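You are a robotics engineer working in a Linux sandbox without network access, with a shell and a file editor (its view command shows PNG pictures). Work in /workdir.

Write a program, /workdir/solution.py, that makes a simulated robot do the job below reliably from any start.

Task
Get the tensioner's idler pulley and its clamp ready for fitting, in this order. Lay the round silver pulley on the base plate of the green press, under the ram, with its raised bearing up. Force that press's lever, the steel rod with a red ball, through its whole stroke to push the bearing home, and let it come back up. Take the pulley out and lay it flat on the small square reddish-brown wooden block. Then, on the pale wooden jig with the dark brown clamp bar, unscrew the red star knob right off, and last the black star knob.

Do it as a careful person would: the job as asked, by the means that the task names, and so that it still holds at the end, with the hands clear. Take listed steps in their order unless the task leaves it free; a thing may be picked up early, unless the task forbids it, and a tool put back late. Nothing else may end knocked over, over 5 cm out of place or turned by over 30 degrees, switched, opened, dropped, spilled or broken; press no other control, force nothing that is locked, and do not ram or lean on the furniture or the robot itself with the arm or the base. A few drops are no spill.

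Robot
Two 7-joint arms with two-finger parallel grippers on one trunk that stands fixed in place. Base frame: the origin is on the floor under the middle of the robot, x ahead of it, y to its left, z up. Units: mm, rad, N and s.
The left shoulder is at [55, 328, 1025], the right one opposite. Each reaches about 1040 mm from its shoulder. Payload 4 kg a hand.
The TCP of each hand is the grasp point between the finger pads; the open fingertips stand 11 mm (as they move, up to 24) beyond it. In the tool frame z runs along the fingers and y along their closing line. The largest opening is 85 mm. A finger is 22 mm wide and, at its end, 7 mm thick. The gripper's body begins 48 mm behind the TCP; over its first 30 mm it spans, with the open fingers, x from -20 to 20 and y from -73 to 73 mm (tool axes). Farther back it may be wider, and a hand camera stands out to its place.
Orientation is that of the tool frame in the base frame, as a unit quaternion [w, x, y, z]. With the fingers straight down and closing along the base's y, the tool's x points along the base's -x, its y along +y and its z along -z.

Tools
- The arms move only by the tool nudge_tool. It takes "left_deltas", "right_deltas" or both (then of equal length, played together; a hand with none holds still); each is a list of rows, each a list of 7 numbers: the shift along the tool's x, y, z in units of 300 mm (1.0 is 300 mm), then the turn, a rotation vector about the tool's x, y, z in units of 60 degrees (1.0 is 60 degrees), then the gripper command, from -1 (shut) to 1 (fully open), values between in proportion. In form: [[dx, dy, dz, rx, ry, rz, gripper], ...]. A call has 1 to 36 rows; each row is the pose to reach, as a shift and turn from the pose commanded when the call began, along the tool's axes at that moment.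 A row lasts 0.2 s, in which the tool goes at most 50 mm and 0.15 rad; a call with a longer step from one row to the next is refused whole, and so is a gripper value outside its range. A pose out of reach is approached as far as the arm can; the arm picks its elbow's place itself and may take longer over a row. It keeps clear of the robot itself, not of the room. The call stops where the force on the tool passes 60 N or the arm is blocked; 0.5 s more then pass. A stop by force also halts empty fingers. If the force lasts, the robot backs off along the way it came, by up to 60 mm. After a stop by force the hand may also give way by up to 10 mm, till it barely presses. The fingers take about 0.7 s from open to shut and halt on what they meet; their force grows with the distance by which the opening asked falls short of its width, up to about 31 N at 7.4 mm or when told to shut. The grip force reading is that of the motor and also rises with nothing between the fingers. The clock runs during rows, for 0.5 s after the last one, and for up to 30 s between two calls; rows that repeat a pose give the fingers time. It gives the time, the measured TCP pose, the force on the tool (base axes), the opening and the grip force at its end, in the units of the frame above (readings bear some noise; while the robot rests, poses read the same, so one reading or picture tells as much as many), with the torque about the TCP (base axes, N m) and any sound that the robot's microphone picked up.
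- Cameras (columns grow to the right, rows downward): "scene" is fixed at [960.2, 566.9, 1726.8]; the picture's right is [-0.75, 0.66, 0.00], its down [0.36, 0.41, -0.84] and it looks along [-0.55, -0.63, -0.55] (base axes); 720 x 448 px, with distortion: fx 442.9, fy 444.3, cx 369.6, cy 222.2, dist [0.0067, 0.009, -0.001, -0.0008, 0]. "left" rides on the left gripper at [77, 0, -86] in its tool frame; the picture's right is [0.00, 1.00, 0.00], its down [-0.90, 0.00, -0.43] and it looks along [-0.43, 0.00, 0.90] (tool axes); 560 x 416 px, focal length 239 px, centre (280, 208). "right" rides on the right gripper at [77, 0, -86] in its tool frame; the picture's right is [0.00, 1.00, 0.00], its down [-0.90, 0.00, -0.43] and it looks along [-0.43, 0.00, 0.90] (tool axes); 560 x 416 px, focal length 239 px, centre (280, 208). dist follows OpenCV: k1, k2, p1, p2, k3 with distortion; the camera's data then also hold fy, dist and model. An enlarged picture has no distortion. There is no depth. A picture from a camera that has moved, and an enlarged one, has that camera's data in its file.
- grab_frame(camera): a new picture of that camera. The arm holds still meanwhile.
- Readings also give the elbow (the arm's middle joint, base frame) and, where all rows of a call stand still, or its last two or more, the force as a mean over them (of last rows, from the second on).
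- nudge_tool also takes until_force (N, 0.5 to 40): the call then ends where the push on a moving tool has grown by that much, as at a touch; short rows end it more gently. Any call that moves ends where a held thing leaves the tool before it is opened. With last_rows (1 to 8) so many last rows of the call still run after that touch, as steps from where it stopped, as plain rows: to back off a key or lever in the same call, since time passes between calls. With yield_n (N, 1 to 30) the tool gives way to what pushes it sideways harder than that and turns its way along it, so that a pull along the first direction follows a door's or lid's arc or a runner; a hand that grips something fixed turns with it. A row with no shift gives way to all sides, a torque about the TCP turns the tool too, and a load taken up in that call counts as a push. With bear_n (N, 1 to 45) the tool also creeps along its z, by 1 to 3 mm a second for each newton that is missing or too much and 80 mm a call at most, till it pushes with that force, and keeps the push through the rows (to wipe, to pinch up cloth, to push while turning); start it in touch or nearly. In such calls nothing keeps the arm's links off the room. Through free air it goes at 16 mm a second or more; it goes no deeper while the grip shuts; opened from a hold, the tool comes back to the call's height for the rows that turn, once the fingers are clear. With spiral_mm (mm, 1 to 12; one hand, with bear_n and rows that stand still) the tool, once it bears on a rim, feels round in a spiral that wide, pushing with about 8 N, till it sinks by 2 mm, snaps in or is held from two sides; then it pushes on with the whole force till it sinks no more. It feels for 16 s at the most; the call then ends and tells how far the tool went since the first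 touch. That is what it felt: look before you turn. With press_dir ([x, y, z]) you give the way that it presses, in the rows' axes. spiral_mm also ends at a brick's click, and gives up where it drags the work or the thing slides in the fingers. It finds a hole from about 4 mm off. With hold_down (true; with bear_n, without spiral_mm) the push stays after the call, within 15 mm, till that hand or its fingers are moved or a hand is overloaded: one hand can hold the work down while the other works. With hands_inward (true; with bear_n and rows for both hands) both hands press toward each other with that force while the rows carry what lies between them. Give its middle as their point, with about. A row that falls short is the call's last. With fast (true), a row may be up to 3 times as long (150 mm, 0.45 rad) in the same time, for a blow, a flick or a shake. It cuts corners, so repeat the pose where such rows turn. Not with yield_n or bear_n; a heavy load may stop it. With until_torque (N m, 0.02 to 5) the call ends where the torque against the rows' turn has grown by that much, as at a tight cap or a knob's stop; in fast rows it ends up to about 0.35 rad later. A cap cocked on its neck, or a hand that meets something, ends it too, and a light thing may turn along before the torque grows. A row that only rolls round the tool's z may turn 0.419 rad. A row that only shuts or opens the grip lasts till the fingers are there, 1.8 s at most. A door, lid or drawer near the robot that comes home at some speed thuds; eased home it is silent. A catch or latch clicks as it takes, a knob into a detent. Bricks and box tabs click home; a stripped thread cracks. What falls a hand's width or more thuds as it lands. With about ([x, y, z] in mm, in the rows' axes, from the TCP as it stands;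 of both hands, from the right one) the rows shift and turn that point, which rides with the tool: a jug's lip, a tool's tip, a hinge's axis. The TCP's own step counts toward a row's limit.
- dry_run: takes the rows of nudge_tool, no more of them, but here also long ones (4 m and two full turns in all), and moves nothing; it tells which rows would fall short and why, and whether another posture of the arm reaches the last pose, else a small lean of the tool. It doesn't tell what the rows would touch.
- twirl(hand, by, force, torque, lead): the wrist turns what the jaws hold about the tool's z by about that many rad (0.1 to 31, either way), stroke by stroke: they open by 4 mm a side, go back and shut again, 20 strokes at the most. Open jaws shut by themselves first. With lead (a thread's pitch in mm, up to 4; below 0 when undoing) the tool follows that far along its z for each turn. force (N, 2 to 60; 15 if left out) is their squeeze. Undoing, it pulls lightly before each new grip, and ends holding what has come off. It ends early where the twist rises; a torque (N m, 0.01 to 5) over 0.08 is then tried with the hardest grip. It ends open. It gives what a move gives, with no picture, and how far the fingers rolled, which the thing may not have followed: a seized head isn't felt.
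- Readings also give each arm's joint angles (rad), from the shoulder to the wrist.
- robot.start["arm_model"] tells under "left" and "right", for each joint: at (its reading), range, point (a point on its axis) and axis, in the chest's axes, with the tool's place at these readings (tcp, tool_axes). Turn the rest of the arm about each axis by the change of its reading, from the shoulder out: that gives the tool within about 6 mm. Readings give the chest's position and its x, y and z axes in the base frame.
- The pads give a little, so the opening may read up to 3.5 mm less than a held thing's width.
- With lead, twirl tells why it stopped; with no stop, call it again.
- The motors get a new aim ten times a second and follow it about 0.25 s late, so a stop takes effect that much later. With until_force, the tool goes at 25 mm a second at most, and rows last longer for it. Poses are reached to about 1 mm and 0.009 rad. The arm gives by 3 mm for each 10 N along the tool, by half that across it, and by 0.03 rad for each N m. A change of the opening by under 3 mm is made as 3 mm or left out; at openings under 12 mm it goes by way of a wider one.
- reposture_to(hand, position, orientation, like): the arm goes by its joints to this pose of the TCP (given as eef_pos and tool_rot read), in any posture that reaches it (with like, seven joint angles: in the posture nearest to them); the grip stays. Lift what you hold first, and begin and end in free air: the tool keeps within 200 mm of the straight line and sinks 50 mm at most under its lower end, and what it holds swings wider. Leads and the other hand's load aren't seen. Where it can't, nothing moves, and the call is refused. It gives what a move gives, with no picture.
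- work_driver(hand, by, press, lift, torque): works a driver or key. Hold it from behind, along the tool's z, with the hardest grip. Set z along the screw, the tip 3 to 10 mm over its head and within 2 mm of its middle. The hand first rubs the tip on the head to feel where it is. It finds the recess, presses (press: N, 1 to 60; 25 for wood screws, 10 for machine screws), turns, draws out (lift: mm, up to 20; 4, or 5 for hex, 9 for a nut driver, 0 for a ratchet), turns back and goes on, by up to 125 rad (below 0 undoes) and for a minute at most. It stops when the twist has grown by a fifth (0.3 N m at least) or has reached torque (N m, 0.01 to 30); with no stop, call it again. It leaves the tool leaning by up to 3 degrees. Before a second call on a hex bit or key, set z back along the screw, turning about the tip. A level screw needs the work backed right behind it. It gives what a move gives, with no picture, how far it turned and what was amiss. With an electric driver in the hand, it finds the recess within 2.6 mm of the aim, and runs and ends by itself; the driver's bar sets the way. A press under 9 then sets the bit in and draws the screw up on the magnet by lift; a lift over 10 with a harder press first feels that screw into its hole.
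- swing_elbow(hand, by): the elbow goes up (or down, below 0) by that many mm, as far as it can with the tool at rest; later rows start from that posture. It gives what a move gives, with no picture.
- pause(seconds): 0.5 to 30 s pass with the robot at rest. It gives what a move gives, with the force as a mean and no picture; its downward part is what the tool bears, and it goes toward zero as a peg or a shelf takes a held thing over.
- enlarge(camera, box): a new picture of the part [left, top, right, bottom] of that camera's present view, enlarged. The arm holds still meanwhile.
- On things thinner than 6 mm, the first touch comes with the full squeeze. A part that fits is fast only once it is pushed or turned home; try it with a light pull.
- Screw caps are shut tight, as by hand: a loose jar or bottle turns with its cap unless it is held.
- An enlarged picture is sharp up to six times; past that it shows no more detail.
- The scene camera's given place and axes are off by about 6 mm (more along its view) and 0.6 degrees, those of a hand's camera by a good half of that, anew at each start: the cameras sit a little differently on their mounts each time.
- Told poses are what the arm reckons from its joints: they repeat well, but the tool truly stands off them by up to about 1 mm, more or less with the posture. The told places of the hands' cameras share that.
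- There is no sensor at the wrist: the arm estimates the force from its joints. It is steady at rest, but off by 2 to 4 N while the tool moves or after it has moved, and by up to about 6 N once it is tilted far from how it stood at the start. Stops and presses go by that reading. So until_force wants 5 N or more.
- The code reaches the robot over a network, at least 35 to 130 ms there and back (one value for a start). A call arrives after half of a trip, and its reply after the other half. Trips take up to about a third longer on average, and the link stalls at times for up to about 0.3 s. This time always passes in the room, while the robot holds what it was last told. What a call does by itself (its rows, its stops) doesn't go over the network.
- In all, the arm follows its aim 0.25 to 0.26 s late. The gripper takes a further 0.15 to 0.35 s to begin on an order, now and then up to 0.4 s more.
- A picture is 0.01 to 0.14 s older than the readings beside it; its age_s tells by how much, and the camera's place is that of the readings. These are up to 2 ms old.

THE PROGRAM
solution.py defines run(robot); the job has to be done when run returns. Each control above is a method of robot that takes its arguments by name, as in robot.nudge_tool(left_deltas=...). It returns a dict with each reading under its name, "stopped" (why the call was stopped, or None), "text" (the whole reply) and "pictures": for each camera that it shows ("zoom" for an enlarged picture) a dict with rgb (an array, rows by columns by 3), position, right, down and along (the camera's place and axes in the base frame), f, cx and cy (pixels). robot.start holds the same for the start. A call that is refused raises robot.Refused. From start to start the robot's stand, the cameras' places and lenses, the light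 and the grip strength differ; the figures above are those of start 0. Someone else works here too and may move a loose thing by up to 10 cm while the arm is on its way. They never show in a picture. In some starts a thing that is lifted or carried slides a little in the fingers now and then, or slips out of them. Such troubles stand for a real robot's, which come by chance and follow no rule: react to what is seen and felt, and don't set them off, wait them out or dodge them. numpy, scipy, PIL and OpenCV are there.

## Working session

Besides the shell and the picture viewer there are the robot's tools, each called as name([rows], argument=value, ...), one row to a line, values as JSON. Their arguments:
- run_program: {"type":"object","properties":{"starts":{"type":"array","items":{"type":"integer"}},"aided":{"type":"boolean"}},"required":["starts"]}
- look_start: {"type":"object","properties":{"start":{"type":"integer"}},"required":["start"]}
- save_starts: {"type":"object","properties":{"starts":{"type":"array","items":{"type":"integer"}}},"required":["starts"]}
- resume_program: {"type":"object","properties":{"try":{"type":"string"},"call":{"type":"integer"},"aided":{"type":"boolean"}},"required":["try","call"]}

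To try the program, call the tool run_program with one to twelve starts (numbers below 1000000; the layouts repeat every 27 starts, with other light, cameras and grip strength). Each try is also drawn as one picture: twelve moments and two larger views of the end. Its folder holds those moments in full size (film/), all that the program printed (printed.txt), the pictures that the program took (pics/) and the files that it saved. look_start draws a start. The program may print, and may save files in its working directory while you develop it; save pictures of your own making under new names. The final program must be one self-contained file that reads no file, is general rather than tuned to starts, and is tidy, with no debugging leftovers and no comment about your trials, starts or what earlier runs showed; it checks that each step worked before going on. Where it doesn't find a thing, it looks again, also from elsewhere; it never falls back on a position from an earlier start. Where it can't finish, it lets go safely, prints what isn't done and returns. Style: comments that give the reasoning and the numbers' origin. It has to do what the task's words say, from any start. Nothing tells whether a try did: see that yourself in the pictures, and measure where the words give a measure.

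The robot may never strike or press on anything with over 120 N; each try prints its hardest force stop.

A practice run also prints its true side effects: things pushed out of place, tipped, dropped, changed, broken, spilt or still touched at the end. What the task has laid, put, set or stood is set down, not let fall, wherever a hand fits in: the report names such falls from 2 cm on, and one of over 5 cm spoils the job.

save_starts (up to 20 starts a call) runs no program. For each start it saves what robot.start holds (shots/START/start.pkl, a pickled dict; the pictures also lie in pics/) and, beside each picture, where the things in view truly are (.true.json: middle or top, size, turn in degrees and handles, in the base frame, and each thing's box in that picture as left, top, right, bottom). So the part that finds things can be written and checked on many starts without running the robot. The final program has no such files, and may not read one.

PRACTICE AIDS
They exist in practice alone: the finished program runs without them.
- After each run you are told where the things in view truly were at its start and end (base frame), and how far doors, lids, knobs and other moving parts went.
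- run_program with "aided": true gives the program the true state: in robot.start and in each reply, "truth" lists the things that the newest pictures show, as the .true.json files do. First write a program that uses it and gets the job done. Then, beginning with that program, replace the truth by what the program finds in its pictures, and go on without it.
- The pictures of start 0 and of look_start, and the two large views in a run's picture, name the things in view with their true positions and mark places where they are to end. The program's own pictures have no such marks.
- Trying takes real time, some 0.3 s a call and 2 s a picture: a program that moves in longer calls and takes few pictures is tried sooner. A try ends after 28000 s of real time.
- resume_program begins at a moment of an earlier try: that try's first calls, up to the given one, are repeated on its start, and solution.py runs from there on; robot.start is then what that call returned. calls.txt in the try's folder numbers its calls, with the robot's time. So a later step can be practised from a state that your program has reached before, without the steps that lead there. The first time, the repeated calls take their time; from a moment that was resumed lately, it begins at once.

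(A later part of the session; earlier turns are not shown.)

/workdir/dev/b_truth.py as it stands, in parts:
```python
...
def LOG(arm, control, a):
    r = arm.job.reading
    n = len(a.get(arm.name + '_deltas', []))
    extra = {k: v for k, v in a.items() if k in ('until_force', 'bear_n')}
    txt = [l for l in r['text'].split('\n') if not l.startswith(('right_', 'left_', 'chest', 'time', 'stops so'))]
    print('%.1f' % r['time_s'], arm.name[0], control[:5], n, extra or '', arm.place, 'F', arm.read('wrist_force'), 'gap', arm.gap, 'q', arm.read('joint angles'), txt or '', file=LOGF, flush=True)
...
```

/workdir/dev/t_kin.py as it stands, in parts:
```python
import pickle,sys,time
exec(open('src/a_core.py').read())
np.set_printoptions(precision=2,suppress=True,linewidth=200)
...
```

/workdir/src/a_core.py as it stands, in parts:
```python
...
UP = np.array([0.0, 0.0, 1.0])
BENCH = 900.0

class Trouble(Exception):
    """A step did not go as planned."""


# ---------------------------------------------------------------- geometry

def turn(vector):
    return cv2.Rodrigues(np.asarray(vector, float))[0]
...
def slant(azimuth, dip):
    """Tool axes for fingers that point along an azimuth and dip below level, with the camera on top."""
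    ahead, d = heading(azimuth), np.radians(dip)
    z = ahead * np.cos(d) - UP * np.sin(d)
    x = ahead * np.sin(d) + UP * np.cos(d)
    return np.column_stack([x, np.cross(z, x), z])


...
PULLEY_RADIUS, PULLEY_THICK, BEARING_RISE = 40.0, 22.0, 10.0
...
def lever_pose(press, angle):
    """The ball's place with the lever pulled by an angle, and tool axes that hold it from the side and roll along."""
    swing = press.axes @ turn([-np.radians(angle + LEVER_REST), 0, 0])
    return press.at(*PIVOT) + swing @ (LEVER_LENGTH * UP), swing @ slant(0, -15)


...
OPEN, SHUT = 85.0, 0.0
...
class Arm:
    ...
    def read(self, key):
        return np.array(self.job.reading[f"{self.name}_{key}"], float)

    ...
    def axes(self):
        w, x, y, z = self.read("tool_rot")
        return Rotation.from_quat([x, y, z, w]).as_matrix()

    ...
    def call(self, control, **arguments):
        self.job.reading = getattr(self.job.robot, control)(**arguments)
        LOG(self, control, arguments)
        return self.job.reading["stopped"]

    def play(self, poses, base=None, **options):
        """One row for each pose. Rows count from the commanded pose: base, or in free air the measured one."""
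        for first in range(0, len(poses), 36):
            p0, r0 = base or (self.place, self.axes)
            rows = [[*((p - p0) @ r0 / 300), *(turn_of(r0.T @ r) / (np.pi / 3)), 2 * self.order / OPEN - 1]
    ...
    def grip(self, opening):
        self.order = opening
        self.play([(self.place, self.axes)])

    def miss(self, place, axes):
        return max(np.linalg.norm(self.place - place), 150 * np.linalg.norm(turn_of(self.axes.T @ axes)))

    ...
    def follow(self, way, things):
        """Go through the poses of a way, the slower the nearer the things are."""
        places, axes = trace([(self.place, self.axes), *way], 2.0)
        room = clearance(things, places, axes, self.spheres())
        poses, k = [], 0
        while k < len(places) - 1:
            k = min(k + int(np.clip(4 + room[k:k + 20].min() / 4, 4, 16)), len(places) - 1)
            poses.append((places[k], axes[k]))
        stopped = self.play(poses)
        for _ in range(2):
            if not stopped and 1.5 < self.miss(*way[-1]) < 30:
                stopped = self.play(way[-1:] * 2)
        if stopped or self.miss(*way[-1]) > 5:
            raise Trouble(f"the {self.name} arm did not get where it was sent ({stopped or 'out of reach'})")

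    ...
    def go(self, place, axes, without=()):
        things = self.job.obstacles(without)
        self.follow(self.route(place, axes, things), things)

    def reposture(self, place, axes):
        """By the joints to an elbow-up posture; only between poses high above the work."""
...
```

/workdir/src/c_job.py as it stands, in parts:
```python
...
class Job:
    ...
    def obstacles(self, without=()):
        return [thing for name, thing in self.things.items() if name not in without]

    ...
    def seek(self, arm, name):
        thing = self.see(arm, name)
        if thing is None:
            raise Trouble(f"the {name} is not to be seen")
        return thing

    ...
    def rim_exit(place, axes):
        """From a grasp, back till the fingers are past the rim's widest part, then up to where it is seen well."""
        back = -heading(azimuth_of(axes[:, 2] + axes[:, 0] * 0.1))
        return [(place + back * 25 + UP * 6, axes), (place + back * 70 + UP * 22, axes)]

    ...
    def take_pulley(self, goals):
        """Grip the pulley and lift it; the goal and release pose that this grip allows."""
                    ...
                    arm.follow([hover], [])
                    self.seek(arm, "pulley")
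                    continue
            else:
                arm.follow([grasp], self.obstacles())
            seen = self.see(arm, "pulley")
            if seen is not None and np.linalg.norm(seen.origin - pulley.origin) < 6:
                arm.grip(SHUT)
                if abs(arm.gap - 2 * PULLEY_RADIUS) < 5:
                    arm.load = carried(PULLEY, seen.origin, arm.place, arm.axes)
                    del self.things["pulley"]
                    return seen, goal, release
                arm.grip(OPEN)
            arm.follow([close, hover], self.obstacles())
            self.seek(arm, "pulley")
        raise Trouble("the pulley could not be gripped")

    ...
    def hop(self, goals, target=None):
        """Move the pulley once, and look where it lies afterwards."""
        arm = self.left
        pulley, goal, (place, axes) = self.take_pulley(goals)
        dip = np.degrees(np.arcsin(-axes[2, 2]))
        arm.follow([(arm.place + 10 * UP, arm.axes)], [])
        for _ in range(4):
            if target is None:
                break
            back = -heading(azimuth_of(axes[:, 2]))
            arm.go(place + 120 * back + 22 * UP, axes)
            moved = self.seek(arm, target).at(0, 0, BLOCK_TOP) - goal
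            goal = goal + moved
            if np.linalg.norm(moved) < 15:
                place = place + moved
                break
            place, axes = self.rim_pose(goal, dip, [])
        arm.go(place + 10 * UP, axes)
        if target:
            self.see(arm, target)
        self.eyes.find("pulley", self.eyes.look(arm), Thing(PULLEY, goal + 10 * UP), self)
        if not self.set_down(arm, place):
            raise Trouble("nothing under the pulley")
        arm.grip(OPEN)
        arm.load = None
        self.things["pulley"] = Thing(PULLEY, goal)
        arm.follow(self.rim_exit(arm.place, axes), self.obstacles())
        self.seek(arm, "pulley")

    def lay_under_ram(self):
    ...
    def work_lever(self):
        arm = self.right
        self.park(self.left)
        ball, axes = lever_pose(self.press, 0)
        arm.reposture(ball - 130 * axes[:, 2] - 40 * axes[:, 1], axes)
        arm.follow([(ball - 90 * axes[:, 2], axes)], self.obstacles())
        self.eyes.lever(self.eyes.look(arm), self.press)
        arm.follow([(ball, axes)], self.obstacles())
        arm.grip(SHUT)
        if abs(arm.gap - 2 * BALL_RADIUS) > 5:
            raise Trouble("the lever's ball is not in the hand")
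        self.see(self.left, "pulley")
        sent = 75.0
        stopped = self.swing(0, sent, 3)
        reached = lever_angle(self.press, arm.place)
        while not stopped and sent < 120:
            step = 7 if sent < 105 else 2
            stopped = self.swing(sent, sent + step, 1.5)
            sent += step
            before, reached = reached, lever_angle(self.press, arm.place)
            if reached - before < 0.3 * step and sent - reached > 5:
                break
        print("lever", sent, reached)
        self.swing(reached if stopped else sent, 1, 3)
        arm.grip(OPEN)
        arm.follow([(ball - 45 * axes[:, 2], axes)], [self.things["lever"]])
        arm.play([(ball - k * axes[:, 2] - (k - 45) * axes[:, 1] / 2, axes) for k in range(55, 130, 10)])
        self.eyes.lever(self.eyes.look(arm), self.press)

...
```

```bash
cd /workdir; ls runs/012_start1 | head -8; for s in 1 2 24 5; do echo == $s; f=$(find runs/012_start$s -name log.txt); grep -v look $f | cut -c1-190 | head -34; done
```

```text
calls.txt
film
film.png
log.txt
pics
printed.txt
solution.py
v001_press.pkl
== 1
13.7 l repos 0  [ 470.4  200.  1120.1] F [ 0.9 -1.3  2.9] gap 85.1 q [-0.7  0.4 -0.6  1.6 -0.6  1.4  1.8] 
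16.4 l nudge 10  [ 679.2    8.  1009.7] F [ 0.9 -2.7  3.7] gap 85.1 q [-0.2  0.9 -0.6  1.3 -0.7  0.8  1.7] ["left joints allow a turn about the tool's z of: [2.443, -4.887]"]
17.4 l nudge 2  [ 679.5   11.4 1010.4] F [ 2.4 -3.5  3.6] gap 85.1 q [-0.2  0.9 -0.6  1.3 -0.7  0.8  1.7] ["left joints allow a turn about the tool's z of: [2.443, -4.887]"]
18.4 l nudge 2  [ 680.1    9.8 1009.3] F [ 2.5 -2.9  4.2] gap 85.1 q [-0.2  0.9 -0.6  1.3 -0.7  0.8  1.7] ["left joints allow a turn about the tool's z of: [2.443, -4.887]"]
21.9 l nudge 12  [ 484.6 -114.7  940. ] F [ 3.  -3.4  4.2] gap 85.1 q [-0.2  1.2 -1.4  2.1 -0.7 -0.8  1.6] ["left joints allow a turn about the tool's z of: [5.061, -6.109]"]
23.6 l nudge 5  [ 507.7 -153.5  924.2] F [ 2.7 -2.3  3.8] gap 85.1 q [-0.1  1.2 -1.4  2.  -0.7 -0.7  1.7] ["left joints allow a turn about the tool's z of: [5.934, -5.934]"]
25.5 l nudge 7 {'until_force': 10} [ 520.3 -175.   916.8] F [ 3.3 -4.1  3.1] gap 85.1 q [-0.   1.3 -1.3  1.9 -0.7 -0.7  1.7] ["left joints allow a turn about the tool's z of: [5.934, -6.109]
27.2 l nudge 1  [ 520.1 -174.7  917.3] F [ 2.8 -3.4  3.7] gap 76.8 q [-0.   1.2 -1.3  1.9 -0.7 -0.7  1.7] ["left joints allow a turn about the tool's z of: [5.934, -6.109]"]
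28.2 l nudge 2  [ 520.7 -174.5  926.6] F [ 2.9 -4.1  0.2] gap 76.8 q [-0.   1.2 -1.4  1.9 -0.7 -0.7  1.7] ["left joints allow a turn about the tool's z of: [5.934, -6.109]"]
32.2 l nudge 17  [ 679.5 -115.1  968.6] F [ 0.6 -3.8  1.2] gap 76.4 q [ 0.1  1.  -0.4  1.2 -0.9  0.7  1.7] ["left joints allow a turn about the tool's z of: [2.443, -4.887]"]
   TRUE idler pulley [680.0, -116.0, 962.0] -19.0 0
34.1 l nudge 7 {'until_force': 6} [ 679.9 -116.   957.5] F [ 2.6 -2.   5.1] gap 76.4 q [ 0.1  1.  -0.5  1.2 -0.9  0.7  1.8] ["left joints allow a turn about the tool's z of: [2.443, -4.887]"
35.1 l nudge 1  [ 679.9 -116.   957.5] F [ 2.8 -2.2  4.9] gap 85.1 q [ 0.1  1.  -0.5  1.2 -0.9  0.7  1.8] ["left joints allow a turn about the tool's z of: [2.443, -4.887]"]
37.1 l nudge 7  [667.4 -46.9 980.4] F [ 0.8 -4.9  2.8] gap 85.1 q [-0.   0.9 -0.5  1.3 -0.9  0.8  1.8] ["left joints allow a turn about the tool's z of: [2.443, -5.061]"]
   TRUE idler pulley [680.0, -117.0, 951.0] -18.0 0
38.1 l nudge 2  [668.2 -48.5 978. ] F [ 1.4 -3.4  3.1] gap 85.1 q [-0.2  1.  -0.6  1.4 -1.   0.7  2.1] ["left joints allow a turn about the tool's z of: [2.443, -5.236]"]
39.8 l nudge 5  [675.7 -92.4 962.5] F [ 1.6 -3.4  4. ] gap 85.1 q [-0.1  1.1 -0.7  1.3 -1.1  0.7  2.1] ["left joints allow a turn about the tool's z of: [2.443, -5.236]"]
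41.9 l nudge 7 {'until_force': 10} [ 680.2 -117.1  956.3] F [ 1.1 -1.5  3.3] gap 85.1 q [-0.   1.1 -0.6  1.3 -1.   0.6  2. ] ["left joints allow a turn about the tool's z of: [2.443, -5.236]
43.8 l nudge 1  [ 680.2 -116.8  956.3] F [ 1.5 -1.7  3. ] gap 73.9 q [-0.   1.1 -0.7  1.3 -1.1  0.6  2. ] ["left joints allow a turn about the tool's z of: [2.443, -5.236]"]
45.0 l nudge 1  [ 680.2 -116.8  956.4] F [ 1.1 -1.7  2.8] gap 85.1 q [-0.   1.1 -0.7  1.3 -1.1  0.6  2. ] ["left joints allow a turn about the tool's z of: [2.443, -5.236]"]
46.9 l nudge 7  [667.1 -47.5 978.9] F [ 1.1 -3.8  2.2] gap 85.1 q [-0.2  1.  -0.6  1.4 -1.1  0.7  2.1] ["left joints allow a turn about the tool's z of: [2.443, -5.236]"]
   TRUE idler pulley [680.0, -115.0, 951.0] -13.0 0
47.8 l nudge 1  [668.5 -47.3 978.3] F [ 1.8 -3.2  3. ] gap 85.1 q [-0.2  1.  -0.6  1.4 -1.1  0.7  2.1] ["left joints allow a turn about the tool's z of: [2.443, -5.236]"]
49.4 l nudge 5  [674.5 -90.1 963.2] F [ 1.  -2.3  3.8] gap 85.1 q [-0.1  1.1 -0.6  1.3 -1.1  0.7  2.1] ["left joints allow a turn about the tool's z of: [2.443, -5.236]"]
51.4 l nudge 7 {'until_force': 10} [ 680.7 -115.3  955.9] F [ 2.3 -1.4  2.3] gap 85.1 q [-0.   1.1 -0.6  1.3 -1.1  0.7  2. ] ["left joints allow a turn about the tool's z of: [2.443, -5.061]
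53.3 l nudge 1  [ 680.7 -115.   956.1] F [ 2.2 -1.5  2.1] gap 73.9 q [-0.   1.1 -0.6  1.3 -1.1  0.7  2. ] ["left joints allow a turn about the tool's z of: [2.443, -5.061]"]
54.5 l nudge 1  [ 680.7 -115.   956.1] F [ 2.  -1.5  1.9] gap 85.1 q [-0.   1.1 -0.6  1.3 -1.1  0.7  2. ] ["left joints allow a turn about the tool's z of: [2.443, -5.061]"]
56.4 l nudge 7  [668.  -45.6 979.1] F [ 1.8 -3.9  3.9] gap 85.1 q [-0.2  1.  -0.6  1.4 -1.1  0.7  2.1] ["left joints allow a turn about the tool's z of: [2.443, -5.236]"]
   TRUE idler pulley [680.0, -115.0, 951.0] -12.0 0
57.3 l nudge 1  [668.2 -45.9 978.6] F [ 1.7 -3.9  3.8] gap 85.1 q [-0.2  1.  -0.6  1.4 -1.1  0.7  2.1] ["left joints allow a turn about the tool's z of: [2.443, -5.236]"]
58.9 l nudge 5  [675.3 -91.3 963. ] F [ 1.5 -1.6  4.2] gap 85.1 q [-0.1  1.1 -0.6  1.3 -1.1  0.7  2.1] ["left joints allow a turn about the tool's z of: [2.443, -5.236]"]
60.9 l nudge 7 {'until_force': 10} [ 679.9 -114.5  955.9] F [ 2.9 -0.3  4.2] gap 85.1 q [-0.   1.1 -0.6  1.3 -1.1  0.7  2.1] ["left joints allow a turn about the tool's z of: [2.443, -5.236]
62.9 l nudge 1  [ 680.2 -114.6  956.2] F [ 2.9 -0.8  4.4] gap 73.9 q [-0.   1.1 -0.6  1.3 -1.1  0.7  2.1] ["left joints allow a turn about the tool's z of: [2.443, -5.236]"]
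64.0 l nudge 1  [ 680.2 -114.6  956.2] F [ 2.8 -0.7  4.6] gap 85.1 q [-0.   1.1 -0.6  1.3 -1.1  0.7  2.1] ["left joints allow a turn about the tool's z of: [2.443, -5.236]"]
== 2
13.8 l repos 0  [ 519.5  350.3 1119.9] F [-0.3 -1.1  2.5] gap 85.1 q [-0.8  0.6 -0.7  1.2 -0.4  1.6  1.8] 
17.2 l nudge 10  [ 731.6  161.2 1010.8] F [-1.2  0.   3.5] gap 85.1 q [-0.4  1.  -0.7  1.  -0.5  1.1  1.7] ["left joints allow a turn about the tool's z of: [2.094, -4.887]"]
18.9 l nudge 2  [ 729.8  158.6 1009. ] F [-0.3  0.4  2.8] gap 85.1 q [-0.4  1.  -0.7  1.  -0.5  1.1  1.7] ["left joints allow a turn about the tool's z of: [2.094, -4.887]"]
19.9 l nudge 2  [ 729.7  160.  1009.9] F [-1.5  0.3  1.9] gap 85.1 q [-0.4  1.  -0.7  1.  -0.5  1.2  1.7] ["left joints allow a turn about the tool's z of: [2.094, -4.887]"]
23.3 l nudge 12  [535.1  35.3 940. ] F [-1.6 -0.3  3.2] gap 85.1 q [-0.6  1.2 -1.4  2.1 -0.8 -0.4  1.9] ["left joints allow a turn about the tool's z of: [3.316, -6.109]"]
24.9 l nudge 5  [557.9  -2.9 923.3] F [-1.   0.5  3.7] gap 85.1 q [-0.5  1.2 -1.4  2.1 -0.8 -0.5  1.9] ["left joints allow a turn about the tool's z of: [3.491, -6.109]"]
26.9 l nudge 7 {'until_force': 10} [569.5 -25.4 918.6] F [-0.2  0.7  3.5] gap 85.1 q [-0.4  1.2 -1.4  2.  -0.8 -0.5  1.9] ["left joints allow a turn about the tool's z of: [3.491, -6.109]"]
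28.6 l nudge 1  [570.  -24.7 918.7] F [-0.8  0.3  4.2] gap 77.0 q [-0.4  1.2 -1.4  2.  -0.8 -0.4  1.9] ["left joints allow a turn about the tool's z of: [3.491, -6.109]"]
29.6 l nudge 2  [569.7 -24.9 928.8] F [-1.9 -1.1  1.6] gap 77.0 q [-0.4  1.2 -1.4  2.  -0.8 -0.4  2. ] ["left joints allow a turn about the tool's z of: [3.491, -6.109]"]
31.4 l nudge 16  [603.7 -12.6 967. ] F [-0.5 -0.3  4. ] gap 0.0 q [-0.4  0.9 -1.1  1.8 -1.1  0.   2.1] ["left joints allow a turn about the tool's z of: [5.061, -5.411]", 'stopped in row 5 (
   TRUE idler pulley [570.0, -26.0, 911.0] 1.0 0
== 24
13.2 l repos 0  [ 569.7  300.  1120.3] F [1.2 1.8 0.7] gap 85.0 q [-0.7  0.7 -0.6  1.1 -0.4  1.6  1.7] 
15.9 l nudge 10  [ 779.4  108.7 1009.7] F [-0.3  3.8  0.9] gap 85.0 q [-0.2  1.1 -0.6  0.7 -0.5  1.2  1.5] ["left joints allow a turn about the tool's z of: [1.745, -4.712]"]
19.4 l nudge 12  [584.7 -14.5 939.5] F [1.2 2.7 2.9] gap 85.0 q [-0.5  1.1 -1.3  2.  -0.8 -0.3  1.9] ["left joints allow a turn about the tool's z of: [3.491, -6.283]"]
21.0 l nudge 5  [607.8 -53.1 923.4] F [0.5 5.2 1.2] gap 85.0 q [-0.3  1.2 -1.2  1.9 -0.8 -0.3  1.9] ["left joints allow a turn about the tool's z of: [3.665, -6.283]"]
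23.0 l nudge 7 {'until_force': 10} [619.8 -75.1 917.7] F [-0.1  3.4  1.2] gap 85.0 q [-0.3  1.2 -1.2  1.8 -0.8 -0.3  1.9] ["left joints allow a turn about the tool's z of: [3.665, -6.283]"]
24.9 l nudge 1  [620.2 -74.7 918.2] F [-0.5  3.8  1.5] gap 73.8 q [-0.3  1.2 -1.2  1.8 -0.8 -0.3  1.9] ["left joints allow a turn about the tool's z of: [3.665, -6.283]"]
25.8 l nudge 1  [620.2 -74.7 918.2] F [-0.5  3.5  1.3] gap 85.0 q [-0.3  1.2 -1.2  1.8 -0.8 -0.3  1.9] ["left joints allow a turn about the tool's z of: [3.665, -6.283]"]
28.0 l nudge 8  [585.  -14.8 940.3] F [-0.2  0.8  0.6] gap 85.0 q [-0.4  1.1 -1.3  2.  -0.8 -0.3  1.8] ["left joints allow a turn about the tool's z of: [3.491, -6.283]"]
   TRUE idler pulley [619.0, -73.0, 911.0] 8.0 0
29.2 l nudge 1  [584.1 -12.4 939.5] F [1.3 1.5 2.2] gap 85.0 q [-0.5  1.1 -1.3  2.  -0.8 -0.3  1.8] ["left joints allow a turn about the tool's z of: [3.491, -6.283]"]
30.8 l nudge 5  [606.6 -51.1 924.1] F [0.2 4.  0.2] gap 85.0 q [-0.3  1.2 -1.2  1.9 -0.8 -0.3  1.9] ["left joints allow a turn about the tool's z of: [3.665, -6.283]"]
32.8 l nudge 7 {'until_force': 10} [618.6 -73.4 917.7] F [0.2 5.3 1. ] gap 85.0 q [-0.3  1.2 -1.2  1.8 -0.8 -0.3  1.9] ["left joints allow a turn about the tool's z of: [3.665, -6.283]"]
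34.5 l nudge 1  [618.8 -73.  917.7] F [0.3 5.2 1.1] gap 73.8 q [-0.3  1.2 -1.2  1.8 -0.8 -0.3  1.9] ["left joints allow a turn about the tool's z of: [3.665, -6.283]"]
35.6 l nudge 1  [618.8 -73.  917.7] F [0.4 5.4 1.2] gap 85.0 q [-0.3  1.2 -1.2  1.8 -0.8 -0.3  1.9] ["left joints allow a turn about the tool's z of: [3.665, -6.283]"]
37.8 l nudge 8  [583.9 -12.6 939.9] F [1.3 1.8 0.9] gap 85.0 q [-0.5  1.1 -1.3  2.  -0.8 -0.3  1.9] ["left joints allow a turn about the tool's z of: [3.491, -6.283]"]
   TRUE idler pulley [619.0, -73.0, 911.0] 7.0 0
39.0 l nudge 1  [583.8 -12.3 939.8] F [0.1 3.1 0.3] gap 85.0 q [-0.5  1.1 -1.3  2.  -0.8 -0.3  1.9] ["left joints allow a turn about the tool's z of: [3.491, -6.283]"]
40.6 l nudge 5  [606.6 -51.8 923.1] F [1.  2.3 1. ] gap 85.0 q [-0.3  1.2 -1.2  1.9 -0.8 -0.3  1.9] ["left joints allow a turn about the tool's z of: [3.665, -6.283]"]
42.6 l nudge 7 {'until_force': 10} [619.  -72.7 918.3] F [0.5 3.5 1.6] gap 85.0 q [-0.3  1.2 -1.2  1.8 -0.8 -0.3  1.9] ["left joints allow a turn about the tool's z of: [3.665, -6.283]"]
44.3 l nudge 1  [619.4 -72.7 918.3] F [1.9 1.8 1. ] gap 73.8 q [-0.3  1.2 -1.2  1.8 -0.8 -0.3  1.9] ["left joints allow a turn about the tool's z of: [3.665, -6.283]"]
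45.5 l nudge 1  [619.3 -72.7 918.3] F [1.7 2.1 1. ] gap 85.0 q [-0.3  1.2 -1.2  1.8 -0.8 -0.3  1.9] ["left joints allow a turn about the tool's z of: [3.665, -6.283]"]
47.6 l nudge 8  [583.7 -12.1 940.3] F [-0.3  1.   1.3] gap 85.0 q [-0.5  1.1 -1.3  2.  -0.8 -0.3  1.9] ["left joints allow a turn about the tool's z of: [3.491, -6.283]"]
   TRUE idler pulley [620.0, -73.0, 911.0] 7.0 0
48.8 l nudge 1  [585.  -12.3 939. ] F [1.8 3.  0.6] gap 85.0 q [-0.5  1.1 -1.3  2.  -0.8 -0.3  1.9] ["left joints allow a turn about the tool's z of: [3.491, -6.283]"]
50.4 l nudge 5  [607.8 -52.  923.3] F [0.4 3.2 2.5] gap 85.0 q [-0.3  1.2 -1.2  1.8 -0.8 -0.3  1.9] ["left joints allow a turn about the tool's z of: [3.665, -6.283]"]
52.4 l nudge 7 {'until_force': 10} [620.2 -72.6 917.6] F [0.2 2.7 3. ] gap 85.0 q [-0.3  1.2 -1.2  1.8 -0.8 -0.3  1.9] ["left joints allow a turn about the tool's z of: [3.665, -6.283]"]
54.1 l nudge 1  [620.  -72.6 917.9] F [0.  2.1 2.8] gap 73.8 q [-0.3  1.2 -1.2  1.8 -0.8 -0.3  1.9] ["left joints allow a turn about the tool's z of: [3.665, -6.283]"]
55.5 l nudge 1  [620.  -72.6 917.9] F [-0.1  2.2  2.8] gap 85.0 q [-0.3  1.2 -1.2  1.8 -0.8 -0.3  1.9] ["left joints allow a turn about the tool's z of: [3.665, -6.283]"]
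57.6 l nudge 8  [584.2 -12.4 939.6] F [1.6 0.5 1.1] gap 85.0 q [-0.5  1.1 -1.3  2.  -0.8 -0.3  1.9] ["left joints allow a turn about the tool's z of: [3.491, -6.283]"]
58.8 l nudge 1  [586.  -12.3 940. ] F [-1.4  1.5  1.1] gap 85.0 q [-0.5  1.1 -1.3  2.  -0.8 -0.3  1.9] ["left joints allow a turn about the tool's z of: [3.491, -6.283]"]
60.5 l nudge 5  [607.4 -51.6 923.7] F [0.6 2.8 2.1] gap 85.0 q [-0.3  1.2 -1.2  1.9 -0.8 -0.3  1.9] ["left joints allow a turn about the tool's z of: [3.665, -6.283]"]
62.4 l nudge 7 {'until_force': 10} [619.9 -73.1 917.7] F [-0.2  4.   0.7] gap 85.0 q [-0.3  1.2 -1.2  1.8 -0.8 -0.3  1.9] ["left joints allow a turn about the tool's z of: [3.665, -6.283]"]
64.1 l nudge 1  [619.7 -72.6 917.8] F [1.3 3.5 2. ] gap 73.8 q [-0.3  1.2 -1.2  1.8 -0.8 -0.3  1.9] ["left joints allow a turn about the tool's z of: [3.665, -6.283]"]
65.3 l nudge 1  [619.7 -72.6 917.8] F [1.4 3.3 2. ] gap 85.0 q [-0.3  1.2 -1.2  1.8 -0.8 -0.3  1.9] ["left joints allow a turn about the tool's z of: [3.665, -6.283]"]
== 5
13.8 l repos 0  [ 520.   349.7 1120. ] F [ 1.5 -0.2  0.8] gap 85.1 q [-0.8  0.6 -0.7  1.2 -0.4  1.6  1.8] 
17.2 l nudge 10  [ 731.   161.3 1011.5] F [ 3.2 -2.5  2.5] gap 85.1 q [-0.4  1.  -0.7  1.  -0.5  1.1  1.7] ["left joints allow a turn about the tool's z of: [2.094, -4.887]"]
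18.9 l nudge 2  [ 730.   159.2 1009.1] F [ 2.7 -1.6  2.3] gap 85.1 q [-0.4  1.  -0.7  1.  -0.5  1.1  1.7] ["left joints allow a turn about the tool's z of: [2.094, -4.887]"]
22.4 l nudge 12  [534.2  35.7 940.6] F [ 2.9 -2.4  3.6] gap 85.1 q [-0.6  1.2 -1.4  2.2 -0.8 -0.4  1.9] ["left joints allow a turn about the tool's z of: [3.316, -6.109]"]
24.0 l nudge 5  [557.4  -3.8 924.4] F [ 1.4 -1.3  1.6] gap 85.1 q [-0.5  1.2 -1.4  2.1 -0.8 -0.4  1.9] ["left joints allow a turn about the tool's z of: [3.491, -6.109]"]
25.9 l nudge 7 {'until_force': 10} [570.1 -24.9 917.4] F [ 0.7 -2.   1.6] gap 85.1 q [-0.4  1.3 -1.4  2.  -0.8 -0.5  2. ] ["left joints allow a turn about the tool's z of: [3.491, -6.109]"]
27.8 l nudge 1  [569.8 -24.8 917.6] F [ 1.7 -1.1  0.9] gap 76.7 q [-0.4  1.3 -1.4  2.  -0.8 -0.5  2. ] ["left joints allow a turn about the tool's z of: [3.491, -6.109]"]
28.7 l nudge 2  [570.1 -24.6 927. ] F [ 2.7 -2.2 -1.5] gap 76.7 q [-0.4  1.2 -1.4  2.  -0.8 -0.4  2. ] ["left joints allow a turn about the tool's z of: [3.491, -6.109]"]
32.7 l nudge 17  [729.8  33.7 968.5] F [ 1.5 -2.   0.8] gap 76.7 q [-0.2  1.  -0.5  1.1 -0.7  0.9  1.7] ["left joints allow a turn about the tool's z of: [2.269, -4.887]"]
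   TRUE idler pulley [730.0, 33.0, 962.0] -20.0 0
34.9 l nudge 7 {'until_force': 6} [730.   34.  957.4] F [ 2.5 -0.8  2. ] gap 76.7 q [-0.2  1.  -0.5  1.1 -0.7  0.9  1.7] ["left joints allow a turn about the tool's z of: [2.094, -4.887]", "
36.0 l nudge 1  [730.   34.  957.4] F [ 2.5 -1.2  1.8] gap 85.1 q [-0.2  1.  -0.5  1.1 -0.7  0.9  1.7] ["left joints allow a turn about the tool's z of: [2.094, -4.887]"]
38.0 l nudge 7  [717.  103.2 979.9] F [ 2.6 -3.6  2. ] gap 85.1 q [-0.3  1.  -0.6  1.1 -0.7  1.   1.8] ["left joints allow a turn about the tool's z of: [2.094, -5.061]"]
   TRUE idler pulley [730.0, 33.0, 951.0] -20.0 0
39.8 l nudge 2  [718.7 101.6 977.8] F [ 2.6 -1.8  3. ] gap 85.1 q [-0.4  1.1 -0.7  1.2 -0.8  1.   1.9] ["left joints allow a turn about the tool's z of: [2.094, -5.061]"]
42.2 l nudge 5  [725.5  58.3 963.2] F [ 2.3 -2.3  1.7] gap 85.1 q [-0.3  1.1 -0.7  1.1 -0.8  0.9  1.9] ["left joints allow a turn about the tool's z of: [2.094, -5.061]"]
44.1 l nudge 7 {'until_force': 10} [730.3  32.  956.8] F [ 1.6 -2.   1.3] gap 85.1 q [-0.3  1.1 -0.7  1.1 -0.8  0.9  1.9] ["left joints allow a turn about the tool's z of: [2.094, -5.061]"]
45.9 l nudge 1  [730.2  32.3 956.8] F [ 1.5 -1.3  2.8] gap 76.7 q [-0.3  1.1 -0.7  1.1 -0.8  0.9  1.9] ["left joints allow a turn about the tool's z of: [2.094, -5.061]"]
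46.6 l nudge 1  [729.9  32.6 966.3] F [ 2.9 -0.5 -1.7] gap 76.7 q [-0.3  1.1 -0.7  1.1 -0.8  0.9  1.9] ["left joints allow a turn about the tool's z of: [2.094, -5.061]"]
48.2 l nudge 5  [730.9  -9.8 967. ] F [ 0.8  0.3 -0.9] gap 76.7 q [-0.2  1.1 -0.7  1.1 -0.8  0.8  1.9] ["left joints allow a turn about the tool's z of: [2.094, -5.061]"]
   TRUE idler pulley [731.0, -9.0, 961.0] -19.0 1
50.3 l nudge 7 {'until_force': 6} [730.3 -10.1 956.9] F [ 1.2 -2.5  1.5] gap 76.7 q [-0.2  1.1 -0.7  1.1 -0.8  0.8  1.9] ["left joints allow a turn about the tool's z of: [2.094, -5.061]", "
51.4 l nudge 1  [730.4 -10.  956.8] F [ 1.5 -2.7  0.9] gap 85.1 q [-0.2  1.2 -0.7  1.1 -0.8  0.8  1.9] ["left joints allow a turn about the tool's z of: [2.094, -5.061]"]
53.4 l nudge 7  [717.4  58.6 978.7] F [ 1.5 -1.8  0.8] gap 85.1 q [-0.3  1.1 -0.7  1.2 -0.8  0.9  1.9] ["left joints allow a turn about the tool's z of: [2.094, -5.061]"]
   TRUE idler pulley [730.0, -9.0, 951.0] -19.0 0
58.0 l nudge 16  [ 481.4  429.1 1160.8] F [1.8 0.9 3.1] gap 85.1 q [-0.9  0.3 -0.4  1.3 -0.4  1.6  1.5] ["left joints allow a turn about the tool's z of: [1.571, -4.712]"]
58.9 l nudge 2  [ 479.3  430.  1160.5] F [1.2 1.5 1.9] gap 85.1 q [-0.9  0.3 -0.4  1.3 -0.4  1.5  1.6] ["left joints allow a turn about the tool's z of: [1.571, -4.712]"]
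```

```bash
cd /workdir; python - <<'E'
s=open('src/a_core.py').read()
s=s.replace('''class Trouble(Exception):
    """A step did not go as planned."""
''','''class Trouble(Exception):
    """A step did not go as planned."""


class Dropped(Trouble):
    """What the hand carried has slipped out of it."""
''')
s=s.replace('''        LOG(self, control, arguments)
        return self.job.reading["stopped"]
''','''        LOG(self, control, arguments)
        stopped = self.job.reading["stopped"]
        if self.load is not None and self.order == SHUT and (self.gap < 10 or "left the tool" in (stopped or "")):
            self.load = None
            raise Dropped(f"something slipped out of the {self.name} hand")
        return stopped
''')
s=s.replace("if not stopped and 1.5 < self.miss(*way[-1]) < 30:","if not stopped and 3 < self.miss(*way[-1]) < 40:")
open('src/a_core.py','w').write(s)
s=open('src/c_job.py').read()
s=s.replace("if abs(arm.gap - 2 * PULLEY_RADIUS) < 5:","if 70 < arm.gap < 83:")
s=s.replace('''        pulley, goal, (place, axes) = self.take_pulley(goals)
        dip =''','''        try:
            self.carry(goals, target)
        except Dropped:
            arm.grip(OPEN)
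            arm.follow([(arm.place + 15 * UP, arm.axes)], [])
            arm.follow(self.rim_exit(arm.place, arm.axes)[1:], self.obstacles())
        self.seek(arm, "pulley")

    def carry(self, goals, target):
        arm = self.left
        pulley, goal, (place, axes) = self.take_pulley(goals)
        dip =''')
s=s.replace('''        arm.follow(self.rim_exit(arm.place, axes), self.obstacles())
        self.seek(arm, "pulley")
''','''        arm.follow(self.rim_exit(arm.place, axes), self.obstacles())
''')
s=s.replace('''        arm.reposture(ball - 130 * axes[:, 2] - 40 * axes[:, 1], axes)
        arm.follow([(ball - 90 * axes[:, 2], axes)], self.obstacles())
''','''        arm.reposture(np.array([480.0, -430.0, BENCH + 260]), slant(30, 45))
        arm.go(ball - 80 * axes[:, 2], axes)
''')
s=s.replace('''        arm.follow([(ball - 45 * axes[:, 2], axes)], [self.things["lever"]])
        arm.play([(ball - k * axes[:, 2] - (k - 45) * axes[:, 1] / 2, axes) for k in range(55, 130, 10)])
''','''        arm.follow([(ball - 70 * axes[:, 2], axes)], [self.things["lever"]])
''')
s=s.replace("swing @ slant(0, -15)","swing @ slant(0, -5)")
open('src/c_job.py','w').write(s)
s=open('src/a_core.py').read()
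s=s.replace("swing @ slant(0, -15)","swing @ slant(0, 0)")
open('src/a_core.py','w').write(s)
s=open('dev/b_truth.py').read()
s=s.replace("'time', 'stops so')","'time', 'stops so', 'left joints', 'right joints')")
open('dev/b_truth.py','w').write(s)
E
cat src/a_core.py dev/b_truth.py src/c_job.py > solution.py; python -c "import solution"
```

```text
(no output)
```

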